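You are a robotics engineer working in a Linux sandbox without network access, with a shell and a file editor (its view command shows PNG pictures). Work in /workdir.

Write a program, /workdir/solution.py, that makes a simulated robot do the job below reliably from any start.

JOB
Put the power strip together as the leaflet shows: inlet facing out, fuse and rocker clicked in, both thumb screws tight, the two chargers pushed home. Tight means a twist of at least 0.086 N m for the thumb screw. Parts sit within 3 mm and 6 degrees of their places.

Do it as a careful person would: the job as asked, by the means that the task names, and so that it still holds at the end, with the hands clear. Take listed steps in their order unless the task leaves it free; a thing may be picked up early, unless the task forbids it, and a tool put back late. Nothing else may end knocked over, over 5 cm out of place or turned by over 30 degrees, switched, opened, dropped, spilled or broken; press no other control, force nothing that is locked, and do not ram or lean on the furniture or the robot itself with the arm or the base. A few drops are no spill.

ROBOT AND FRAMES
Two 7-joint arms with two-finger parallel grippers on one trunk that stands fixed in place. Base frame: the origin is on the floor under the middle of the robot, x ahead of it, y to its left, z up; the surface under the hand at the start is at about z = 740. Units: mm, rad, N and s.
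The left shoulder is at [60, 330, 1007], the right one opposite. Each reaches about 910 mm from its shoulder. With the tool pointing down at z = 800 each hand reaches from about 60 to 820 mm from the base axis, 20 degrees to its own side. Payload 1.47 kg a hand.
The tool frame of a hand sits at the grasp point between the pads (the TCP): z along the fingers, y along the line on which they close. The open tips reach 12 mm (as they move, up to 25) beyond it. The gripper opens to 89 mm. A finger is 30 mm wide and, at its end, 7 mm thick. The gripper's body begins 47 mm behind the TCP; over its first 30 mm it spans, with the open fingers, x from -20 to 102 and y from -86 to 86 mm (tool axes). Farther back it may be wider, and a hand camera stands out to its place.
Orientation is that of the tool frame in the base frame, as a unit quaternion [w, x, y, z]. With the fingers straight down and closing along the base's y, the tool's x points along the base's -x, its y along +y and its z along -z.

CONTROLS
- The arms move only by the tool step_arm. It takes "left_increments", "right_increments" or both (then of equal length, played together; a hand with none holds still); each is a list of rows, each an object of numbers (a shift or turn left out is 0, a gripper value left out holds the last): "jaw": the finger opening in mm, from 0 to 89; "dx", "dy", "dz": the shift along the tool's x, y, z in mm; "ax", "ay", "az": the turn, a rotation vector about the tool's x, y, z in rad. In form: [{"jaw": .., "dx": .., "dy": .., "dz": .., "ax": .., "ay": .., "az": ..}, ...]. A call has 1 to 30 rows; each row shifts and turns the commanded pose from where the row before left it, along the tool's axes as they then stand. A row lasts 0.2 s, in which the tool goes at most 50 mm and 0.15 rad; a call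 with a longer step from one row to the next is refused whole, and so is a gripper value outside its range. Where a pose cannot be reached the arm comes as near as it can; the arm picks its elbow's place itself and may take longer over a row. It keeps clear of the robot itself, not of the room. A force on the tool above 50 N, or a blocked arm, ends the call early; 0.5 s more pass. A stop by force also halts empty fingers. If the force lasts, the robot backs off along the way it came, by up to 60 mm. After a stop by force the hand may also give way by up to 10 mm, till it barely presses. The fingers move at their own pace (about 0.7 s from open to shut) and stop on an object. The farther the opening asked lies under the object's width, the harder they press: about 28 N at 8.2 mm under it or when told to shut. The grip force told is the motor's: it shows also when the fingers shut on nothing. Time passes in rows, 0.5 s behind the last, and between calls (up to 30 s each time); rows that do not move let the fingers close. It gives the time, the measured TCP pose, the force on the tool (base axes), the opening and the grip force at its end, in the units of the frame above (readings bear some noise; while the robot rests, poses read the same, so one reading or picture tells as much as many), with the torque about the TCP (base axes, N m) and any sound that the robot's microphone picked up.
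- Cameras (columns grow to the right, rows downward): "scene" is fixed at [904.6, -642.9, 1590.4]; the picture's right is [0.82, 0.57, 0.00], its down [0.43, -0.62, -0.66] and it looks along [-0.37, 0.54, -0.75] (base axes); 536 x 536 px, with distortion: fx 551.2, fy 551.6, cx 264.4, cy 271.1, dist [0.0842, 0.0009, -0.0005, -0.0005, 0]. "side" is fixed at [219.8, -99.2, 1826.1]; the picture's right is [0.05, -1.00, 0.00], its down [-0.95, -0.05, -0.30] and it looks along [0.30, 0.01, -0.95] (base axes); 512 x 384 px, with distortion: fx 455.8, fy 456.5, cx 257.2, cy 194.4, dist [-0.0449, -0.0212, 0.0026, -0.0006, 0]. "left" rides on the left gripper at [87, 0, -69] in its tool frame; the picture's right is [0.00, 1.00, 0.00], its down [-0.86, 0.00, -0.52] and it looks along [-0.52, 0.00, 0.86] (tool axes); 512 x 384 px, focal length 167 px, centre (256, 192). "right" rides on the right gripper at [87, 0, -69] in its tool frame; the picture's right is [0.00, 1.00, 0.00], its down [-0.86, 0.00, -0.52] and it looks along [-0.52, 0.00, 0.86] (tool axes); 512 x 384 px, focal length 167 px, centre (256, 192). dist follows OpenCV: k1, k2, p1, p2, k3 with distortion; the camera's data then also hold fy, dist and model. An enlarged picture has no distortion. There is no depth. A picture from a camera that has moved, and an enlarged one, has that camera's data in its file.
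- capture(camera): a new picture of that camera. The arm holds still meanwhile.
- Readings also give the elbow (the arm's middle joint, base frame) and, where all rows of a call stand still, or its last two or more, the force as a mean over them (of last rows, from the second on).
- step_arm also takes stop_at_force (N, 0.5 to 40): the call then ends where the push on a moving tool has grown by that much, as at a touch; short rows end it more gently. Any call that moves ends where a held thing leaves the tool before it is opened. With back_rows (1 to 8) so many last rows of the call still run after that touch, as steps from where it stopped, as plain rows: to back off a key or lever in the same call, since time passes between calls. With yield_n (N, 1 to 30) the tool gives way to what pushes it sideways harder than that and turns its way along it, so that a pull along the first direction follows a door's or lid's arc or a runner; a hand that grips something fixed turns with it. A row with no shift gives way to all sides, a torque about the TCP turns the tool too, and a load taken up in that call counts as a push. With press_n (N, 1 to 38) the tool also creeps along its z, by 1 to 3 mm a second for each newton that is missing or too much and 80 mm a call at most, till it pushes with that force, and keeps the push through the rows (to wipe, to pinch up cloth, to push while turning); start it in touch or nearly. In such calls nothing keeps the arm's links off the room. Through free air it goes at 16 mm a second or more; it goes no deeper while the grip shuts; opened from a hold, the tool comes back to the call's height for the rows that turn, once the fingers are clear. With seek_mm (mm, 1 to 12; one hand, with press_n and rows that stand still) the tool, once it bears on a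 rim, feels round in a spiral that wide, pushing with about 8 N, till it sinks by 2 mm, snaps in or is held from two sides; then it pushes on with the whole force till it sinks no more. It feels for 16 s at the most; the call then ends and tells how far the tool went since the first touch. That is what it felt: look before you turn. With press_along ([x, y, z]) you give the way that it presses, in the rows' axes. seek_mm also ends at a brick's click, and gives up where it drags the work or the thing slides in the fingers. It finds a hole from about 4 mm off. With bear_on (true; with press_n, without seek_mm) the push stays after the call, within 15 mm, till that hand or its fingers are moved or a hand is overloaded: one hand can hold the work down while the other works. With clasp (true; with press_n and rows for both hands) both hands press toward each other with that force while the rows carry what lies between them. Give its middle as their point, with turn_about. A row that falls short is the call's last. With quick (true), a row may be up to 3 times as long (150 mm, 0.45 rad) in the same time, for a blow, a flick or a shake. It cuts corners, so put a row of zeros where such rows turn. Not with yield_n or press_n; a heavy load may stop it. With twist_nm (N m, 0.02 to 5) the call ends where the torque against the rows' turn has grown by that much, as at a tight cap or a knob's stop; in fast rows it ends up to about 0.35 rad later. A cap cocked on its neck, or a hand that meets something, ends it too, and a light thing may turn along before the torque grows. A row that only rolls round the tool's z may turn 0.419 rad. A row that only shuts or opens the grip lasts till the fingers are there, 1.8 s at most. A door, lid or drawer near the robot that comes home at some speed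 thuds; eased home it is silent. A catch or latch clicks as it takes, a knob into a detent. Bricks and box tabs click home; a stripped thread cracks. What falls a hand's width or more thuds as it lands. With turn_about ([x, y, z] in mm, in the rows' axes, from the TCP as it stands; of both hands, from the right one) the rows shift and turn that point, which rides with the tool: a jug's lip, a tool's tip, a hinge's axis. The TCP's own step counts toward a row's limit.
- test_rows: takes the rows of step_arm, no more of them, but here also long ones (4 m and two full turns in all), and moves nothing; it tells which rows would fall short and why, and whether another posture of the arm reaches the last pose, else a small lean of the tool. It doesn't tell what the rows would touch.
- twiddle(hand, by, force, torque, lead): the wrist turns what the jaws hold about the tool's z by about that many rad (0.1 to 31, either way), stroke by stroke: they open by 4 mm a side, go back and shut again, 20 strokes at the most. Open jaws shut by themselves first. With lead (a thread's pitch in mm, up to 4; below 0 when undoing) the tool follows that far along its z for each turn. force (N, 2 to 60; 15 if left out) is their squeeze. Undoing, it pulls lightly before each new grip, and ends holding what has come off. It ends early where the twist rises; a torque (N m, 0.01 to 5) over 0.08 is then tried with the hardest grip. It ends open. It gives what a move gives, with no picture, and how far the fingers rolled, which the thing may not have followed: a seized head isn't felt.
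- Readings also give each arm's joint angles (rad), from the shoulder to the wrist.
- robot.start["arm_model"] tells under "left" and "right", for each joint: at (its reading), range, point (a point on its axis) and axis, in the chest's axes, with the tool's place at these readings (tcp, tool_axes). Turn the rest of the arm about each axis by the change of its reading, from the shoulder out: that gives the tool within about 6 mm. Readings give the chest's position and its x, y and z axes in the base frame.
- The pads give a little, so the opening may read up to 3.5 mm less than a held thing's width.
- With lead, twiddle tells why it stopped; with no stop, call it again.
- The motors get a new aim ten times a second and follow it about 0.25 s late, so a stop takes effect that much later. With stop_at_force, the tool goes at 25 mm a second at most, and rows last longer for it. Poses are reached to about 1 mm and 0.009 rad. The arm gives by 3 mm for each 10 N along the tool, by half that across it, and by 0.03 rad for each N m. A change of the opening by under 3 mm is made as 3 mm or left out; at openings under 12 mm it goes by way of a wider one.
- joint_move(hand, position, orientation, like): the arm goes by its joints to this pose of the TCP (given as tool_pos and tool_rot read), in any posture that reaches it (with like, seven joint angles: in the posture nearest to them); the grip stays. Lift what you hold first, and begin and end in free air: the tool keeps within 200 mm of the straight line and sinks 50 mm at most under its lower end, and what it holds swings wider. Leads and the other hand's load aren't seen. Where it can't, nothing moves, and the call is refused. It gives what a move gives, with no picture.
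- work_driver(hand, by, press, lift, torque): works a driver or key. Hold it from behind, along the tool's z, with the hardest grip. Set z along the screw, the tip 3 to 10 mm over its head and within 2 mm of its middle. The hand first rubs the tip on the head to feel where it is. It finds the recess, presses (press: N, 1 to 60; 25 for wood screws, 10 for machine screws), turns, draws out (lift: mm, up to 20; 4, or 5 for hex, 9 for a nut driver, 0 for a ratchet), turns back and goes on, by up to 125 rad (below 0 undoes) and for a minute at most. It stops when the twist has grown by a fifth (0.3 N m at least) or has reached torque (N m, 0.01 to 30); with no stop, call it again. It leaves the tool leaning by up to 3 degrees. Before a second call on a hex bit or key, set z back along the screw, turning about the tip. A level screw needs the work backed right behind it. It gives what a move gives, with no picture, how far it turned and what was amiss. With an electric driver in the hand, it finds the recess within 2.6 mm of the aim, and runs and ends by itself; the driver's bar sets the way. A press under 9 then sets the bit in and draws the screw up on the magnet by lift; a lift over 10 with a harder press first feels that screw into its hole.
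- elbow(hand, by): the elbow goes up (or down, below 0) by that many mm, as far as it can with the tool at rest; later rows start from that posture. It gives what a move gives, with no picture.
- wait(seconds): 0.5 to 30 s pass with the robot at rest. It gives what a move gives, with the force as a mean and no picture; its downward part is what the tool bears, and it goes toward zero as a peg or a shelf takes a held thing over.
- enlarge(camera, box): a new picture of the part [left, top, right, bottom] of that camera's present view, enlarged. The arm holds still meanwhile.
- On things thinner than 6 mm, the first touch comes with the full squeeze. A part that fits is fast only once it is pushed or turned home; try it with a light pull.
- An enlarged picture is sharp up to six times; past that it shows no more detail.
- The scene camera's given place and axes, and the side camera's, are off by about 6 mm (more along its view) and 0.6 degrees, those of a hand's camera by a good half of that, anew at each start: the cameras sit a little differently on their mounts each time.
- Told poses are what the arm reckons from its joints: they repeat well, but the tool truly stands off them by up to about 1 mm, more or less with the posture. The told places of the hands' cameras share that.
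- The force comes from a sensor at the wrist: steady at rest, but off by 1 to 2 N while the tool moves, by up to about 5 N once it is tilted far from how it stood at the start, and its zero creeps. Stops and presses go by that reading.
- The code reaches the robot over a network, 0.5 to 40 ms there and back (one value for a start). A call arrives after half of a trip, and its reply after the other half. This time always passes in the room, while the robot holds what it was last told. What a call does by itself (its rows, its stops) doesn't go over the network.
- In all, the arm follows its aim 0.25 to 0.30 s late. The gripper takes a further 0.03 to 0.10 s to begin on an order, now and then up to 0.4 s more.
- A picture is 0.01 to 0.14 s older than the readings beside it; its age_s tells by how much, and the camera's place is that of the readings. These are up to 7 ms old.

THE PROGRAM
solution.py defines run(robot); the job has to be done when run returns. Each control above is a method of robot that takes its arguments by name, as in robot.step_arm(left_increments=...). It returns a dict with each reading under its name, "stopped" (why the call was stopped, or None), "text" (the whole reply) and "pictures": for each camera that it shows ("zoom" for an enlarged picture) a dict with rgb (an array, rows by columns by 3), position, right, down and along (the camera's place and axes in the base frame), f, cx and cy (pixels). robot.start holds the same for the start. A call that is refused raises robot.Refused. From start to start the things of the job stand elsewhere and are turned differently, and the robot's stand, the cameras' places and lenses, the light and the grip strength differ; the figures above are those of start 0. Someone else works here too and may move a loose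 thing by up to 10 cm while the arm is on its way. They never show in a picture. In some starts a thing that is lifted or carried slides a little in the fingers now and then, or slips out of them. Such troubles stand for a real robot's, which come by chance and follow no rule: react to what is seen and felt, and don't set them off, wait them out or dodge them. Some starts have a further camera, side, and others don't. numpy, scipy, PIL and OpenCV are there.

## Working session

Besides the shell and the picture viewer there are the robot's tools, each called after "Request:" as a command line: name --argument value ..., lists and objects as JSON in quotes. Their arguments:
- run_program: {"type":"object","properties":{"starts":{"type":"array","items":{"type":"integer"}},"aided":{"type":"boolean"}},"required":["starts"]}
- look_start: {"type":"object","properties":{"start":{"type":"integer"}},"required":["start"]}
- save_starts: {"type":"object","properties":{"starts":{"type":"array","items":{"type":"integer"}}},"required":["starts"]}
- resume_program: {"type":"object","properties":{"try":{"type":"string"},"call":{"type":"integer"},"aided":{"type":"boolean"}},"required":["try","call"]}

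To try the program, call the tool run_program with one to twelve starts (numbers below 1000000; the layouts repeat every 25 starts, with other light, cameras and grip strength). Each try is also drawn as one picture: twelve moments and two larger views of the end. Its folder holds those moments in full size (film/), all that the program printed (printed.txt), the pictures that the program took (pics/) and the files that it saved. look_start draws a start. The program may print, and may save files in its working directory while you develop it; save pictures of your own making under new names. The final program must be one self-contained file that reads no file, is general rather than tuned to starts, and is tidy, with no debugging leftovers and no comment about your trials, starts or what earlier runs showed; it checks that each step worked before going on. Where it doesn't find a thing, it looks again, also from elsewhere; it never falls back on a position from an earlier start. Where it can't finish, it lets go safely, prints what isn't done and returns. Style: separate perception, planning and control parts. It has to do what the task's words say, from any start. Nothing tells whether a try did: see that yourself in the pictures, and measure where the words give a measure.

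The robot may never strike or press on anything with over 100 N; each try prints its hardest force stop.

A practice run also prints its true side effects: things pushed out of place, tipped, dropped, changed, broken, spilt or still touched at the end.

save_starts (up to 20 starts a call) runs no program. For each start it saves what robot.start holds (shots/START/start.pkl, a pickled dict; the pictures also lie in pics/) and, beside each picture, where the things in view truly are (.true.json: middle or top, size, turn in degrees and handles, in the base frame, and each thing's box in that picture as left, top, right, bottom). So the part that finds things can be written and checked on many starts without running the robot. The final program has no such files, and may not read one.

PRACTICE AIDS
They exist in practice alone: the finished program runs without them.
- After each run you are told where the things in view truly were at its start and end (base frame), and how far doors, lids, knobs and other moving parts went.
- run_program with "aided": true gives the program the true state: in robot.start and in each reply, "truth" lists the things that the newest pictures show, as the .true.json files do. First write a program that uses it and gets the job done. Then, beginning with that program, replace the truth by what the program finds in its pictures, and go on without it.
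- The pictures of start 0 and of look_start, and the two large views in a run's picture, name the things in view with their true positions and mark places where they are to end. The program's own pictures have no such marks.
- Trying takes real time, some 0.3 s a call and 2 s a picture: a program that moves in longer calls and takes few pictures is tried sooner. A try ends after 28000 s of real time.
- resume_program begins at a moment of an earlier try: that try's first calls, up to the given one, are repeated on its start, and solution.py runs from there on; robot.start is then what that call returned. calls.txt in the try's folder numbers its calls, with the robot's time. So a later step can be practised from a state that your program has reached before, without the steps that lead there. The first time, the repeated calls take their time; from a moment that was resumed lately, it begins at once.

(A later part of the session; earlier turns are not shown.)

```bash
cd /workdir && cat src/60_plan.py src/70_arm.py
```

```text
LEAST_PLAY = 5
STOP_COST = 1.5
PAD_HALF_WIDTH, PAD_INSET = 15, 1.5


@dataclass
class Grip:
    """The tool's pose in a part's axes, the part's width between the pads, and how poor the hold is."""
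    tool: np.ndarray
    width: float
    cost: float

    def opening(self, play=LEAST_PLAY):
        return max(self.width + play, 12)


def grips_on_pinch(kind, pinch, axis):
    """Grips on two opposite faces: from all round, shallow and deep, and with the pads' middles or their sides."""
    middle, half = (pinch.low + pinch.high) / 2, (pinch.high - pinch.low) / 2
    across, width = np.eye(3)[axis], 2 * half[axis]
    face = np.array(list(itertools.product(*([0] if i == axis else spread(-half[i], half[i], 1) for i in range(3)))))
    hand = hand_shape(round(width) + 2, round(width) + LEAST_PLAY)
    approaches = [*turns(across, np.arange(24) * 15 * DEG) @ np.roll(across, 1),
                  *(-up for up in kind.rests if up @ across == 0 and np.abs(up).max() < 1)]
    for ahead, flip in itertools.product(approaches, (1,) if kind.symmetry == ROUND and axis < 2 else (1, -1)):
        axes = np.array([np.cross(flip * across, ahead), flip * across, ahead]).T
        sideways, _, deep = (face @ axes).T
        for reach, slide in itertools.product((3, 5, 7, 9, 12, 15, 18, 22, 26), (0, 6, -6, 11, -11, 14, -14)):
            tip = deep.min() + reach
            inset = np.minimum(PAD_HALF_WIDTH - np.abs(sideways - slide), tip - PAD_INSET - deep)
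            touched = face[inset > 0]
            tool = frame(axes, middle + axes @ (slide, 0, tip - fingertip(width)))
            if len(touched) > 3 and hand.gap_to(carry(inverse(tool @ FINGER_AXES), kind.shape.points), 1) > 0.3:
                lever = length(np.cross(touched.mean(0) + middle, across))
                cost = (2.5 + 0.1 * lever) / length(touched.std(0)) + 2 / inset.max() + 0.025 * abs(slide)
                yield Grip(tool, width, cost)


class Grips:
    """Grips, with their tool poses, their costs and the corners of their hands as arrays."""

    def __init__(self, grips):
        self.each = grips
        self.tools, self.costs = np.array([grip.tool for grip in grips]), np.float32([grip.cost for grip in grips])
        self.outlines = np.array([carry(grip.tool, hand_outline(grip.width, grip.opening())) for grip in grips])


@lru_cache(maxsize=None)
def grips_of(kind):
    return Grips([replace(grip, cost=grip.cost + drawback) for pinch, axis, drawback in kind.pinches
                  for grip in grips_on_pinch(kind, pinch, axis) if grip.cost < 4])


@dataclass
class Hold:
    """A part's pose and the posture of the arm that holds it there."""
    part: np.ndarray
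    joints: np.ndarray


@dataclass
class Transfer:
    """One carry of a part: which hand takes it how, where from and where to, and the cost of its whole route."""
    hand: str
    grip: Grip
    source: Hold
    target: Hold
    cost: float
    final: bool


class Placement:
    """A part at a pose, and what it costs either hand to hold it there by each grip.

    The costs begin as estimates and are worked out in full only for the grips that come into question."""
    ALLOWANCE = 0.4

    def __init__(self, room, kind, pose, grips, in_seat=False):
        self.room, self.grips, self.joints = room, grips, {}
        twins = pose @ kind.twins
        self.twins = twins[(np.abs(twins[:, 2, :3] @ grips.tools[:, :3, 1].T) < 0.55).any(1)]
        tools = self.twins[:, None] @ grips.tools
        lean, cant = np.arccos(np.clip(-tools[..., 2, 2], -1, 1)), np.abs(tools[..., 2, 1])
        height = (grips.outlines @ self.twins[:, 2, :3].T).min(1).T + pose[2, 3] - TABLE
        fit = (height > 0.1) & (lean < 92 * DEG) & (cant < 0.55) & (in_seat * grips.costs < MAKESHIFT)
        costs = np.where(fit, grips.costs / 2, np.inf) + room.misgivings(tools)
        costs += (1.0 if in_seat else 0.6) * lean ** 2 + 3 * cant + 0.6 / np.clip(height, 1, 4)
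        flanges = tools[..., :3, 3] - WRIST_TO_TCP[2] * tools[..., :3, 2]
        self.costs = self.ALLOWANCE + np.float32([
            costs + np.interp(length(flanges - SHOULDERS[hand]), (660, 725), (0, 0.3), right=np.inf) for hand in HANDS])
        self.lowest = self.costs.min(1, initial=np.inf)

    def work_out(self, hand, twin, index):
        grip = self.grips.each[index]
        tool = self.twins[twin] @ grip.tool
        gap, joints, cost = self.room.gap(tool, grip.width, grip.opening()), None, np.inf
        if gap > 0.2:
            joints, cost = self.room.working_posture(HANDS[hand], tool)
        else:
            self.costs[:, twin, index] = np.inf
        self.joints[hand, twin, index] = joints
        self.costs[hand, twin, index] += cost + closeness(gap) - self.ALLOWANCE
        self.lowest[:, index] = self.costs[:, :, index].min(1)

    def hold(self, hand, index):
        """The cheapest way for a hand to hold the part by a grip, or None if its cost had to be worked out first."""
        key = hand, self.costs[hand, :, index].argmin(), index
        return Hold(self.twins[key[1]], self.joints[key]) if key in self.joints else self.work_out(*key)


def closeness(gap):
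    """The cost of passing things so closely."""
    return 2.5 / (gap + 0.3) - 0.39


def cheapest_route(source, stops, targets, limit):
    """The first carry of the cheapest route to one of the targets, by way of any of the stops."""
    nodes = [source, *targets, *stops]
    lowest = np.array([node.lowest.ravel() for node in nodes])
    links = np.array([(row + lowest).min(1) for row in lowest], float)
    while targets:
        costs, before = dijkstra(links + STOP_COST, indices=0, return_predecessors=True)
        route = [1 + costs[1:1 + len(targets)].argmin()]
        if costs[route[0]] - STOP_COST >= limit:
            break
        while route[0]:
            route.insert(0, before[route[0]])
        keys = [(node, *divmod((lowest[a] + lowest[b]).argmin(), len(source.grips.each)))
                for a, b in itertools.pairwise(route) for node in (a, b)]
        changed = next((node for node, hand, index in [keys[-1], *keys] if not nodes[node].hold(hand, index)), None)
        if changed is None:
            _, hand, index = keys[0]
            return Transfer(HANDS[hand], source.grips.each[index], source.hold(hand, index),
                            nodes[route[1]].hold(hand, index), costs[route[-1]] - STOP_COST, len(route) == 2)
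        lowest[changed] = nodes[changed].lowest.ravel()
        links[changed] = links[:, changed] = (lowest[changed] + lowest).min(1)
    return None


def bare_spots(room, outline, drawbacks=None):
    """Places on the table for the middle of an outline, the best first: with room around it, and close to it."""
    places, middle = room.places[::4, ::4][room.elbow_room[::4, ::4] > 25], outline.mean(0)[:2]
    space = np.minimum(room.elbow_room[room.cells(places[:, None] + outline[:, :2] - middle)].min(1), 55)
    costs = drawbacks(places) if drawbacks else 0.1 * length(places - middle)
    costs = costs + sum(30 * (length(places - tool[:2, 3]) < 50) for tool in room.scene.setbacks)
    return places[np.argsort(costs - space + 1e3 * (space < 15))]


def table_stops(room, kind, near, grips):
    """Free places to put a part down, in each way that it can lie: close to a point, and where both hands reach."""
    def reaches(places):
        return np.array([length(places - SHOULDERS[hand][:2]) for hand in HANDS])

    wishes = (lambda places: 0.1 * np.abs(reaches(places).min(0) - 480) + 0.03 * length(places - near[:2]),
              lambda places: 0.15 * np.maximum(reaches(places).max(0), 560))
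    stops = []
    for up, yaw in itertools.product(kind.rests + kind.self_righting, np.arange(12) * 30 * DEG):
        if abs(up[2]) < 1 or yaw < 1.99 * np.pi / kind.symmetry:
            rotation = turn(yaw * Z) @ turn(aligning(up, Z))
            outline = kind.shape.points[some_of(len(kind.shape.points), 80)] @ rotation.T
            for place in {tuple(bare_spots(room, outline, wish)[0] - outline.mean(0)[:2]) for wish in wishes}:
                stops.append(Placement(room, kind, resting(kind, rotation, place, TABLE), grips))
    return stops


def plan_transfer(scene, thing, goal=None):
    """The next carry that brings a part toward a goal pose or, if there is none, out of the way."""
    room, kind, grips = Room(scene, [thing]), thing.kind, grips_of(thing.kind)
    source = Placement(room, kind, thing.pose, grips)
    if goal is None:
        aside = cheapest_route(source, [], table_stops(room, kind, thing.position, grips), 40)
        return aside and replace(aside, final=False)
    targets = [Placement(room, kind, goal, grips, in_seat=True)]
    direct = cheapest_route(source, [], targets, 9)
    if direct and direct.cost < 5:
        return direct
    stops = table_stops(room, kind, thing.position, grips)
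    return cheapest_route(source, stops, targets, direct.cost if direct else 40) or direct


def best_hold(placements, hand, limit):
    """The best hold at one of these placements for a hand that has its part already, and so only one grip."""
    key = HANDS.index(hand), 0
    while (best := min(placements, key=lambda placement: placement.lowest[key])).lowest[key] < limit:
        if hold := best.hold(*key):
            return hold
    return None


def revise_transfer(scene, held, transfer, goal):
    """The carry as it can still be made if the part has come to sit otherwise in the fingers, or None."""
    room, kind, grip = Room(scene, [held.thing]), held.thing.kind, replace(transfer.grip, tool=inverse(held.pose))
    tips = corners_of(box(16, grip.width / 2, around(fingertip(grip.width), 1), ""))
    if length(carry(grip.tool, tips) - carry(transfer.grip.tool, tips)).max() < 2:
        return transfer
    grips = Grips([replace(grip, cost=0)])
    for pose, limit in ((goal, 9 if transfer.final else 3), (transfer.target.part, 9)):
        if pose is not None and (hold := best_hold([Placement(room, kind, pose, grips)], transfer.hand, limit)):
            return replace(transfer, grip=grip, target=hold, final=pose is goal)
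    hold = best_hold(table_stops(room, kind, held.thing.position, grips), transfer.hand, 9)
    return hold and replace(transfer, grip=grip, target=hold, final=False)


def plan_fetch(scene, things, goal):
    """The thing to take next and its carry: the handiest of these things, or else one that lies in their way."""
    gaps = {other: min(other.distance_to(thing.position) for thing in things)
            for other in scene.things if other.loose and other not in things}
    neighbours = sorted((other for other in gaps if gaps[other] < 65), key=gaps.get)
    for candidates, aim in [(things, goal), *(([other], None) for other in neighbours[:2])]:
        plans = [(thing, transfer) for thing in candidates if (transfer := plan_transfer(scene, thing, aim))]
        if plans:
            return min(plans, key=lambda plan: plan[1].cost)
    return None, None


def plan_touch(room, busy_hand, spot, opening, most_lean, yaws=12):
    """The hand, the tool's pose and the posture for bringing the fingertips down on a spot.

    The fingers close along the spot's y, or one of so many directions spread evenly from there."""
    options, point = [], spot[:3, 3]
    for hand, lean, yaw in itertools.product(HANDS, np.arange(0, most_lean + 0.01, 5 * DEG), np.arange(yaws) / yaws):
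        rotation = turn((2 * np.pi * yaw + heading(spot[:3, 0])) * Z) @ FINGERS_DOWN
        axis = unit(np.cross(Z, SHOULDERS[hand] - point))
        rotation = turn(lean * max([*rotation.T, *-rotation.T], key=axis.dot)) @ rotation
        tips = hand_outline(opening, opening) @ rotation.T
        tool = frame(rotation, point - tips[tips[:, 2] < tips[:, 2].min() + 0.5].mean(0))
        joints, cost = room.working_posture(hand, tool)
        cost += 4 * lean + 20 * abs(rotation[2, 0]) + 0.3 * (hand != busy_hand) + room.misgivings(tool)
        if cost < np.inf:
            options.append((cost + closeness(room.gap(tool, opening, opening)), hand, tool, joints))
    return min(options, key=lambda option: option[0])[1:] if options else None
# ======================================================================================================================
# Control
# ======================================================================================================================

BRISK, WARY, GENTLE = 30, 5, 1.2    # mm a row
RIM = 1.8, 9                        # a part that bears so much too high is on the rim of its seat


class Trouble(Exception):
    """A step didn't go as it should."""


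class Refusal(Trouble):
    """The robot won't make a move."""


def poses_between(start, goal, stride):
    step = offset(goal, start)
    count = int(max(length(step[:3]) / stride, length(step[3:]) / 0.1)) + 1
    return [nudged(start, step * (k + 1) / count) for k in range(count)]


class Arm:
    """An arm's readings and its plain moves."""

    def __init__(self, robot, hand):
        self.robot, self.hand = robot, hand
        self.camera = Camera(robot, self)
        self._read(robot.start)
        self.aim = self.pose
        self.gripped_width = 0.0
        self.heard_click = False

    def _read(self, reply):
        rotation = Rotation.from_quat(np.roll(reply[f"{self.hand}_tool_rot"], -1)).as_matrix()
        self.pose = frame(rotation, reply[f"{self.hand}_tool_pos"])
        self.joints = np.array(reply[f"{self.hand}_joint angles"])
        self.force = np.array(reply[f"{self.hand}_contact_force"])
        self.opening = max(reply[f"{self.hand}_grip_width"], 0)

    def _call(self, control, **arguments):
        try:
            reply = control(**arguments)
        except self.robot.Refused as refusal:
            raise Refusal(f"a move was refused: {refusal}") from None
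        self._read(reply)
        self.heard_click |= bool(re.search(r"heard:.*(snap|click)", reply["text"]))
        if reply["stopped"] or "out of reach" in reply["text"]:
            self.aim = self.pose
        if self.opening < max(self.gripped_width - 5, 0.5 * self.gripped_width):
            self.gripped_width = 0.0
            raise Trouble("the part slipped from the fingers")
        return reply

    def follow(self, poses, jaw=None, **options):
        """Moves through the poses, a row for each. Tells whether it was stopped, which only options allow for."""
        for first in range(0, len(poses), 30):
            rows = []
            for pose in poses[first:first + 30]:
                step, self.aim = offset(inverse(self.aim) @ pose, np.eye(4)), pose
                rows.append(dict(zip(("dx", "dy", "dz", "ax", "ay", "az"), step.tolist())))
            if jaw is not None:
                rows[0]["jaw"] = float(min(jaw, WIDEST))
            reply = self._call(self.robot.step_arm, **{f"{self.hand}_increments": rows}, **options)
            if reply["stopped"] and options:
                return True
            if reply["stopped"] or ("out of reach" in reply["text"] and length((pose - self.pose)[:3, 3]) > 2):
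                raise Trouble(f"a move fell short: {reply['stopped'] or 'out of reach'}")
        return False

    def move(self, goal, stride=BRISK):
        self.follow(poses_between(self.aim, goal, stride))

    def feel(self, goal, stride=GENTLE, force=3.5):
        """Moves toward a pose till it touches something. Tells whether it did."""
        return self.follow(poses_between(self.aim, goal, stride), stop_at_force=force)

    def move_warily(self, goal):
        if self.feel(goal, WARY, 5):
            raise Trouble("the hand met something on its way down")

    def press(self, force):
        """Pushes down. A loaded arm strains outward, so it aims inward, and gives way to any sideways force left."""
        way = unit(0.25 * unit((SHOULDERS[self.hand] - self.aim[:3, 3]) * (X + Y)) - Z)
        relieved = shifted(self.aim, np.clip(0.2 * self.force, -2, 2) * (X + Y))
        self.follow([relieved] * 3, press_n=force, press_along=(way @ self.aim[:3, :3]).tolist())
        self.aim = self.pose

    def seek(self):
        """Feels round for the hole whose rim the held part bears on."""
        self.follow([self.aim] * 2, press_n=8, seek_mm=3, press_along=(-self.aim[2, :3]).tolist())
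        self.aim = self.pose

    def set_jaw(self, opening):
        self.gripped_width = 0.0
        if abs(opening - self.opening) > 1:
            self.follow([self.aim] * int(2 + abs(opening - self.opening) / 25), jaw=opening)

    def swing(self, start, end):
        """Goes from posture to posture, in pieces so short that the robot takes them and the tool hardly swerves."""
        tools = arm_at(self.hand, np.linspace(start, end, 9))[0]
        places, orientation = tools[:, :3, 3], np.roll(Rotation.from_matrix(tools[-1, :3, :3]).as_quat(), 1)
        if (length(places - np.linspace(places[0], places[-1], 9)).max() < 120
                and places[:, 2].min() > places[[0, -1], 2].min() - 30):
            with suppress(Refusal):
                reply = self._call(self.robot.joint_move, hand=self.hand, position=places[-1].tolist(),
                                   orientation=orientation.tolist(), like=end.tolist())
                if reply["stopped"]:
                    raise Trouble(f"the arm was stopped on its way: {reply['stopped']}")
                self.aim = tools[-1]
                return
        if np.abs(end - start).max() < 0.2:
            self.move(tools[-1])
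        else:
            self.swing(start, (start + end) / 2)
            self.swing((start + end) / 2, end)

    def twiddle(self, angle, lead, torque):
        """Turns what is between the fingers. Tells whether the twist rose to the torque."""
        reply = self._call(self.robot.twiddle, hand=self.hand, by=angle, force=15, torque=torque, lead=lead)
        self.aim = self.pose
        return "torque asked" in (reply["stopped"] or "")
```

```bash
cd /workdir && cat src/80_work.py
```

```text
FAR_VIEWS = (130, 340), (350, 0, -350)
CLOSE_VIEWS = (90, 240, 390), (480, 240, 0, -240, -480)


class Body:
    """Gets about and looks about, with one hand at a time while the other waits aside."""

    def __init__(self, robot):
        self.scene = Scene()
        self.arms = {hand: Arm(robot, hand) for hand in HANDS}
        self.arm = self.arms["right"]
        self.held = None
        self.intent = None          # the pose of the tool that is being worked toward

    def room(self):
        return Room(self.scene, [self.held and self.held.thing])

    def load(self):
        """Points of the hand and of what it holds, in the tool's axes."""
        hand = hand_outline(self.arm.opening, self.arm.opening)
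        if not self.held:
            return hand
        points = self.held.thing.kind.shape.points
        return np.vstack([hand, carry(self.held.pose, points[some_of(len(points), 200)])])

    def travel(self, tool, like=None):
        """Goes to a pose in free air; first up, if there is no free way from where the hand is."""
        room = self.room()
        joints = room.posture(self.arm.hand, tool, like)[0]
        for _ in range(0 if joints is None else 3):
            if way := room.way(self.arm.hand, self.arm.joints, joints, self.load()):
                for start, end in itertools.pairwise([self.arm.joints, *way]):
                    self.arm.swing(start, end)
                return
            self.withdraw(40)
        raise Trouble("no free way was found for the arm")

    def hover_over(self, tool, like):
        self.intent = tool
        self.travel(shifted(tool, max(self.room().rise_needed(tool, self.load()), 30 if self.held else 50) * Z), like)

    def withdraw(self, least=0):
        """Goes straight up, slowly at first, till the hand and its load are clear, or as far as the arm reaches."""
        start, rise = self.arm.aim, min(max(self.room().rise_needed(self.arm.pose, self.load()), least), 150)
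        heights = np.r_[np.arange(WARY, min(rise, 16), WARY), np.arange(30, rise, 15), rise]
        poses = [shifted(start, height * Z) for height in heights]
        self.arm.follow([pose for pose in poses if pose is poses[0] or len(postures(self.arm.hand, pose)[0])])

    def leave(self):
        self.withdraw(45)
        self.arm.set_jaw(WIDEST)

    def park(self):
        self.travel(PARKED[self.arm.hand])

    def use(self, hand):
        if hand != self.arm.hand:
            self.park()
            self.arm = self.arms[hand]

    def prepare(self):
        """Learns the colours, the table and the cameras' places on the hands."""
        for arm in self.arms.values():
            arm.camera.learn_colours(arm.camera.picture((256, 192), 1))
            self.scene.learn_table(arm.camera.picture((256, 192), 1))
            for opening in (WIDEST, 60, 36, 16):
                arm.set_jaw(opening)
                arm.camera.study_fingers()
            arm.set_jaw(WIDEST)
        self.use("left")

    def look_at(self, point, distance, yaw=0, slant=0):
        """Brings a camera over a point, the busy hand's if that can do it. Tells whether it got there."""
        for hand in sorted(HANDS, key=lambda hand: length(point - SHOULDERS[hand]) + 60 * (hand != self.arm.hand)):
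            tool = viewpoint(self.room(), hand, point, distance, yaw, slant)
            if tool is not None:
                with suppress(Trouble):
                    self.use(hand)
                    self.travel(tool)
                    return True
        return False

    def study(self, thing):
        """Goes round a thing to measure it from several sides."""
        corners, thing.disturbed = carry(thing.pose, thing.kind.shape.corners), False
        pictures = [self.scene.close_up(self.arm.camera, corners, 35, [thing]) for yaw in (110, 0, -110)
                    if self.look_at(thing.position, 200, yaw * DEG, 28 * DEG)]
        if len(pictures) > 1:
            self.scene.study(pictures, thing)

    def look_over(self, point, distance, yaw=0):
        """Scans the table around a point, and studies what has been disturbed."""
        if self.look_at(point * (X + Y) + TABLE * Z, distance, yaw):
            self.scene.scan(self.arm.camera)
        for thing in [thing for thing in self.scene.things if thing.loose and thing.disturbed]:
            self.study(thing)

    def outlooks(self, aheads, asides):
        """Points spread over the table, from its left to its right."""
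        origin = np.array([self.scene.table_low[0], (self.scene.table_low[1] + self.scene.table_high[1]) / 2, TABLE])
        return [origin + (ahead, aside, 0) for k, aside in enumerate(asides) for ahead in aheads[::(-1) ** k]]

    def survey(self):
        for point in self.outlooks(*FAR_VIEWS):
            self.look_over(point, 370)

    def look_for_lost(self):
        """Looks from several sides at where things were lost from sight."""
        for kind, place in list(self.scene.last_places.items()):
            for distance, yaw in ((330, 0), (260, 90), (260, -90)):
                if kind in self.scene.missing():
                    self.look_over(place, distance, yaw * DEG)

    def find(self, kind):
        """Looks for a missing thing all over the table, then closer and from other sides."""
        near = self.scene.last_places.get(kind, self.arm.pose[:3, 3])
        for grid, distance, yaw in ((FAR_VIEWS, 370, 0), (CLOSE_VIEWS, 260, 70)):
            for k, point in enumerate(sorted(self.outlooks(*grid), key=lambda point: length(point - near))):
                if kind in self.scene.missing():
                    self.look_over(point, distance, (-1) ** k * yaw * DEG)
        if kind in self.scene.missing():
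            raise Trouble(f"the {kind.name} wasn't found")


class Handler(Body):
    """Picks parts up, puts them down and sets them into their seats."""

    def locate(self, seat, margin=60):
        return locate_seat(self.scene, self.arm.camera, seat, self.held, margin)

    def check_held(self):
        if not measure_held(self.arm.camera, self.held):
            raise Trouble(f"the {self.held.thing.kind.name} isn't made out between the fingers")

    def approach(self, things, goal):
        """Plans a carry and comes to hover over its thing, till what is seen from there bears the plan out."""
        for _ in range(3):
            thing, transfer = plan_fetch(self.scene, things, goal)
            if not transfer:
                self.scene.forget(min(things, key=lambda thing: thing.score))
                raise Trouble(f"no grip on the {things[0].kind.name} was found")
            grip, twin = transfer.grip, inverse(thing.pose) @ transfer.source.part
            tool = transfer.source.part @ grip.tool
            gap = Room(self.scene, [thing]).gap(tool, grip.width, grip.opening())
            self.use(transfer.hand)
            self.hover_over(tool, transfer.source.joints)
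            if not self.look_again(thing):
                self.look_over(thing.position, 240, heading(tool[:3, 0]) + 90 * DEG)
                if not {thing, *things} <= set(self.scene.things):
                    self.intent = None
                    raise Trouble("a part isn't where it was")
                self.use(transfer.hand)
                self.hover_over(tool, transfer.source.joints)
                self.look_again(thing)
            transfer.source.part = thing.pose @ twin
            change, tool = offset(transfer.source.part @ grip.tool, tool), transfer.source.part @ grip.tool
            if (length(change[:3]) < 15 and length(change[3:]) < 8 * DEG
                    and Room(self.scene, [thing]).gap(tool, grip.width, grip.opening()) > min(0.7 * gap, 2)):
                return thing, transfer
        raise Trouble("what is seen doesn't bear any plan out")

    def look_again(self, thing):
        """Measures a thing and its neighbours anew. Tells whether it shows well and none of them has gone."""
        sights = {other: self.scene.follow(self.arm.camera, other) for other in self.scene.things
                  if other.loose and other.distance_to(thing.position) < 100}
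        thing.disturbed = sights[thing] == "gone" or (thing.score < GOOD and not thing.studied)
        return sights[thing] == "seen" and not thing.disturbed and "gone" not in sights.values()

    def pick(self, thing, transfer):
        arm, grip, room = self.arm, transfer.grip, Room(self.scene, [thing])
        tool = transfer.source.part @ grip.tool
        opening = next((grip.opening(play) for play in (14, 11, 8)
                        if room.gap(tool, grip.width, grip.opening(play)) > 2.5), grip.opening())
        tips = carry(tool, hand_outline(grip.width, opening))
        height = (tips[:, 2] - self.scene.ground(tips)).min()
        thing.disturbed, thing.studied = True, False
        arm.set_jaw(opening)
        along_pads = Z - tool[2, 1] * tool[:3, 1]
        arm.move(shifted(tool, along_pads * (arm.aim - tool)[2, 3] / along_pads[2]))
        arm.move_warily(shifted(tool, max(3 - height, 0) * Z))
        if height < 3:
            touched = arm.feel(shifted(tool, -(height + 4) * Z), GENTLE / 2, 3)
            rise = max(height - 0.8, 0) + fingertip(grip.width) - fingertip(opening)
            arm.move(shifted(arm.aim, rise * Z) if touched else tool)
        arm.set_jaw(0)
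        if not within(arm.opening - grip.width, max(-4.5, -0.6 * grip.width), 3):
            width = arm.opening
            arm.set_jaw(opening)
            raise Trouble(f"the fingers shut to {width:.1f} mm, not on the {thing.kind.name}")
        self.held, arm.gripped_width = Held(thing, inverse(grip.tool)), min(arm.opening, grip.width)
        self.withdraw(30)
        self.check_held()

    def carry_over(self, transfer, goal):
        """Brings the held part over where it is to go, and chooses that anew whenever it has slid in the fingers."""
        reached = None
        for _ in range(4):
            transfer = revise_transfer(self.scene, self.held, transfer, goal)
            if not transfer:
                break
            if transfer is reached:
                return transfer
            self.hover_over(transfer.target.part @ inverse(self.held.pose), transfer.target.joints)
            self.check_held()
            reached = transfer
        raise Trouble(f"the {self.held.thing.kind.name} can't be set down as it sits in the fingers")

    def let_go(self, play):
        thing, thing.pose, self.held = self.held.thing, self.arm.pose @ self.held.pose, None
        self.arm.set_jaw(max(self.arm.opening + play, 12))
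        self.leave()

    def height_over(self, part):
        return (self.arm.pose @ self.held.pose - part)[2, 3]

    def lower(self, part, way_in=()):
        """Lowers the held part, by way of any offsets from a pose, till it bears on something or is under that."""
        bottom = shifted(self.arm.aim, -self.height_over(part) * Z)
        for shift in (*way_in, -3.5 * Z):
            if self.arm.feel(shifted(bottom, shift)):
                break

    def put_down(self, part):
        thing = self.held.thing
        self.arm.move_warily(shifted(part, 7 * Z) @ inverse(self.held.pose))
        self.lower(part)
        self.let_go(10)
        thing.pose = resting(thing.kind, nearest_rest(thing.kind, part[:3, :3]), thing.position, TABLE)
        thing.disturbed = False

    def line_up(self, seat, twin):
        """Brings the held part just over its seat, as measured from close by. Gives the pose to let it go in."""
        for _ in range(2):
            part = shifted(self.locate(seat), seat.standoff * Z) @ twin
            entry = max(5 - self.room().headroom(carry(part, seat.kind.shape.points)), 7)
            self.arm.move_warily(shifted(part, entry * Z) @ inverse(self.held.pose))
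            before = self.held.pose
            self.check_held()
            if length(carry(self.held.pose - before, seat.kind.shape.corners)).max() < 1:
                break
        return part

    def insert(self, seat, twin):
        """Sets the held part into its seat, feeling for that if it lands on the rim."""
        for _ in range(3):
            part = self.line_up(seat, twin)
            self.lower(part, [part[:3, :3] @ shift for shift in seat.way_in])
            if within(self.height_over(part), *RIM):
                self.arm.seek()
            if self.height_over(part) < min(RIM):
                return self.let_go(LEAST_PLAY)
            self.withdraw(15)
            self.check_held()
            self.hover_over(part @ inverse(self.held.pose), self.arm.joints)
        raise Trouble(f"the {seat.kind.name} doesn't go into its seat")

    def bring(self, things, seat=None):
        """Takes one of the things to a seat, by way of the table as often as need be, or else out of the way."""
        for _ in range(6):
            goal = seat and shifted(expected_pose(self.scene, seat), seat.standoff * Z)
            thing, transfer = self.approach(things, goal)
            self.pick(thing, transfer)
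            transfer = self.carry_over(transfer, goal)
            if transfer.final:
                self.insert(seat, inverse(goal) @ transfer.target.part)
                return thing
            self.put_down(transfer.target.part)
            if thing in things and not seat:
                return thing
            things = [thing] if thing in things else things
        raise Trouble(f"the {things[0].kind.name} doesn't come to lie as planned")

    def free_hand(self):
        """After trouble: goes clear, and lays what the fingers may still hold on a bare piece of the table."""
        arm, held = self.arm, self.held
        arm.gripped_width = 0.0
        if held:
            held.thing.pose = arm.pose @ held.pose
            self.scene.forget(held.thing)
            with suppress(Trouble):
                self.withdraw(30)
                if arm.opening > 1.5:
                    self.lay_aside()
            self.held = None
        with suppress(Trouble):
            if held and arm.opening > 1.5:
                arm.set_jaw(arm.opening + 12)
            self.leave()

    def lay_aside(self):
        """Feels its way down to the table, on the nearest bare spot that the hand can get to as it is turned."""
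        arm, room, load = self.arm, self.room(), self.load()
        part = carry(arm.aim @ self.held.pose, self.held.thing.kind.shape.corners)
        for spot in bare_spots(room, part)[:90:2]:
            tool = shifted(arm.aim, np.r_[spot - part.mean(0)[:2], TABLE - carry(arm.aim, load)[:, 2].min()])
            if room.working_posture(arm.hand, tool)[0] is not None:
                self.hover_over(shifted(tool, 20 * Z), arm.joints)
                break
        arm.feel(shifted(arm.aim, (TABLE - arm.aim[2, 3]) * Z), 2 * GENTLE)
        self.scene.last_places[self.held.thing.kind] = arm.pose[:3, 3]
```

```bash
cd /workdir && cat src/90_job.py
```

```text
PUSHES = (8, 14, 19, 24, 29, 34, 38, 38)
SCREW_PITCH, SCREW_TORQUE = 0.7, 0.12
FUSE_PLAY = 0.3
MOST_ATTEMPTS, MOST_TROUBLES = 3, 10


class Assembler(Handler):
    """Fills the seats in their order, and checks each before it goes on."""

    def __init__(self, robot):
        super().__init__(robot)
        self.troubles = dict.fromkeys(SEATS, 0)

    def inspect(self, thing, seat, good):
        """Measures how a part lies in its seat, from other sides too before it is taken not to be good."""
        misfit = inspect_seat(self.scene, self.arm.camera, thing, seat)
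        for yaw in (55 * DEG, -55 * DEG):
            if not (misfit and good(misfit)) and self.look_at(thing.position, 180, yaw, 28 * DEG):
                misfit = inspect_seat(self.scene, self.arm.camera, thing, seat) or misfit
        if not misfit:
            self.scene.forget(thing)
        if not (misfit and good(misfit)):
            raise Trouble(f"the {seat.kind.name} doesn't sit as it should")
        return misfit

    def review(self):
        """Checks that no part has been knocked out of its seat, as far as later ones don't cover it."""
        seated = [thing for seat in SEATS for thing in self.scene.things if thing.seat is seat]
        for k, thing in enumerate(seated):
            if not thing.seat.finish and not any(later.encloses(thing.points).any() for later in seated[k + 1:]):
                seat, thing.seat = thing.seat, None
                self.inspect(thing, seat, Misfit.home)
                thing.seat = seat

    def reach_over(self, thing, seat, height, opening, most_lean, **options):
        """Hovers over a seat. Gives the tool's pose, in the seat's axes, that has the fingertips so high over it."""
        home = expected_pose(self.scene, seat)
        plan = plan_touch(Room(self.scene, [thing]), self.arm.hand, shifted(home, height * Z), opening, most_lean,
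                          **options)
        if not plan:
            raise Trouble(f"no hand reaches the {seat.kind.name} from above")
        hand, tool, joints = plan
        self.use(hand)
        self.hover_over(tool, joints)
        return inverse(home) @ tool

    def centre(self, thing, seat):
        """The fuse has little play between its end stops: pinches its ends till it lies midway between them."""
        error, bias = misfit_of(self.scene, thing, seat).across, 0.0
        for _ in range(4):
            if abs(error) < FUSE_PLAY and not (thing.attempts and not bias):
                break
            on_seat, arm = self.reach_over(thing, seat, 2.8, 32, 0, yaws=2), self.arm
            arm.set_jaw(39)
            arm.feel(self.locate(seat, 18) @ on_seat, 2 * GENTLE)
            for dither in (0.3, 0, 0.5, 0.2, 0.7, 0.1, 0.6, 0.4):
                home = self.locate(seat, 18)
                across = np.cross(Z, home[:3, 0])
                tool = shifted(home @ on_seat, bias * across)
                missing = (tool - arm.camera.last_tool)[:3, 3] @ across
                if abs(missing) < 0.6 * FUSE_PLAY:
                    break
                arm.move(shifted(tool, 0.5 * missing * across + dither * Z))
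            arm.set_jaw(30)
            arm.set_jaw(38)
            self.leave()
            error = self.inspect(thing, seat, Misfit.entered).across
            bias -= 0.6 * error

    def press_till_click(self, tool):
        """Pushes harder and harder toward a pose of the tool, unless the fingers slip past that."""
        for force in PUSHES:
            if not self.clicked() and (self.arm.pose - tool)[2, 3] > -6:
                self.arm.press(force)

    def plug_in(self, thing, seat):
        """Pushes a charger in by its sides, which softens its snap."""
        on_seat, arm = self.reach_over(thing, seat, 18, 48, 0, yaws=2), self.arm
        tool = self.locate(seat) @ on_seat
        arm.set_jaw(48)
        arm.move_warily(shifted(tool, 10 * Z))
        arm.set_jaw(0)
        self.press_till_click(tool)
        arm.set_jaw(48)
        self.leave()

    def push_on(self, thing, seat):
        """Pushes on a part with shut fingers. Tells whether they feel it to be all the way down."""
        top = (seat.kind.shape.points @ seat.pose[2, :3]).max()
        on_seat, arm = self.reach_over(thing, seat, top, 0, 30 * DEG), self.arm
        tool = self.locate(seat) @ on_seat
        arm.set_jaw(0)
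        arm.move_warily(shifted(tool, (seat.standoff + 7) * Z))
        arm.feel(shifted(tool, -5 * Z))
        self.press_till_click(tool)
        down = abs(arm.pose - tool)[2, 3] < 0.7
        self.leave()
        return down

    def click_in(self, thing, seat):
        self.inspect(thing, seat, Misfit.entered)
        if seat.finish == "clip":
            self.centre(thing, seat)
        thing.attempts += 1
        push = self.plug_in if seat.finish == "plug" and thing.attempts == 1 else self.push_on
        down = push(thing, seat)
        if not (self.clicked() or (down and thing.attempts == MOST_ATTEMPTS)):
            raise Trouble(f"the {seat.kind.name} didn't click")

    def tighten(self, thing, seat):
        """Turns a screw down by its head till it is tight. One that binds before it is down is backed off first."""
        self.inspect(thing, seat, Misfit.entered)
        on_seat, arm, tight = self.reach_over(thing, seat, 3, 18, 0), self.arm, False
        for _ in range(8):
            misfit = inspect_seat(self.scene, arm.camera, thing, seat)
            if tight and not (misfit and misfit.high > 2):
                return self.leave()
            if tight:
                arm.twiddle(-7, -SCREW_PITCH, 2 * SCREW_TORQUE)
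            elif misfit and misfit.entered():
                arm.set_jaw(min(arm.opening, 34))
                place = carry(expected_pose(self.scene, seat), on_seat[:3, 3]) + max(misfit.high, 0) * Z
                arm.move_warily(frame(arm.aim[:3, :3], place))
            else:
                raise Trouble("the thumb screw isn't seen to stand in its hole")
            tight = arm.twiddle(16, SCREW_PITCH, SCREW_TORQUE)
        thing.attempts += 1
        raise Trouble("the thumb screw doesn't come tight")

    def clicked(self):
        return any(arm.heard_click for arm in self.arms.values())

    def supply(self, seat):
        """Gives the part that has entered a seat, after bringing one there if none has."""
        scene, kind = self.scene, seat.kind
        self.look_for_lost()
        if kind in scene.last_places or not scene.spare(kind):
            self.find(kind)
        for thing in scene.spare(kind):
            misfit = misfit_of(scene, thing, seat)
            stuck = thing.attempts == MOST_ATTEMPTS and not self.clicked()
            if (misfit.entered() if seat.finish else misfit.home()) and not stuck:
                return thing
        afresh = self.troubles[seat] % 3 == 2
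        while strays := [thing for thing in scene.strays() if afresh or thing.kind is not kind]:
            self.bring(strays[:1])
        if self.troubles[seat] and not scene.strays():
            self.review()
        if not scene.spare(kind):
            raise Trouble(f"the {kind.name} was lost from sight")
        thing = self.bring(scene.strays() or scene.spare(kind), seat)
        thing.attempts = 0
        return thing

    def fill(self, seat):
        thing = self.supply(seat)
        if seat.finish == "screw":
            self.tighten(thing, seat)
        elif not seat.finish:
            self.inspect(thing, seat, Misfit.home)
        elif not self.clicked():
            self.click_in(thing, seat)
        thing.seat, thing.pose = seat, expected_pose(self.scene, seat)
        for arm in self.arms.values():
            arm.heard_click = False

    def open_seats(self):
        return [seat for seat in SEATS if all(thing.seat is not seat for thing in self.scene.things)]

    def assemble(self):
        self.prepare()
        self.survey()
        self.find(BASE)
        while seats := self.open_seats():
            try:
                self.intent = None
                self.fill(seats[0])
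            except Trouble as trouble:
                print(f"{seats[0].kind.name}: {trouble}")
                self.troubles[seats[0]] += 1
                if self.troubles[seats[0]] == MOST_TROUBLES:
                    raise
                if self.intent is not None:
                    self.scene.setbacks.append(self.intent)
                place = self.arm.pose[:3, 3]
                self.free_hand()
                self.look_over(place, 330)


def run(robot):
    assembler = Assembler(robot)
    try:
        assembler.assemble()
    except Trouble as trouble:
        print(f"Giving up: {trouble}")
    finally:
        assembler.free_hand()
        with suppress(Trouble):
            assembler.park()
        left = ", ".join(seat.kind.name for seat in assembler.open_seats())
        print(f"Not done: {left}" if left else "The power strip is assembled.")
```

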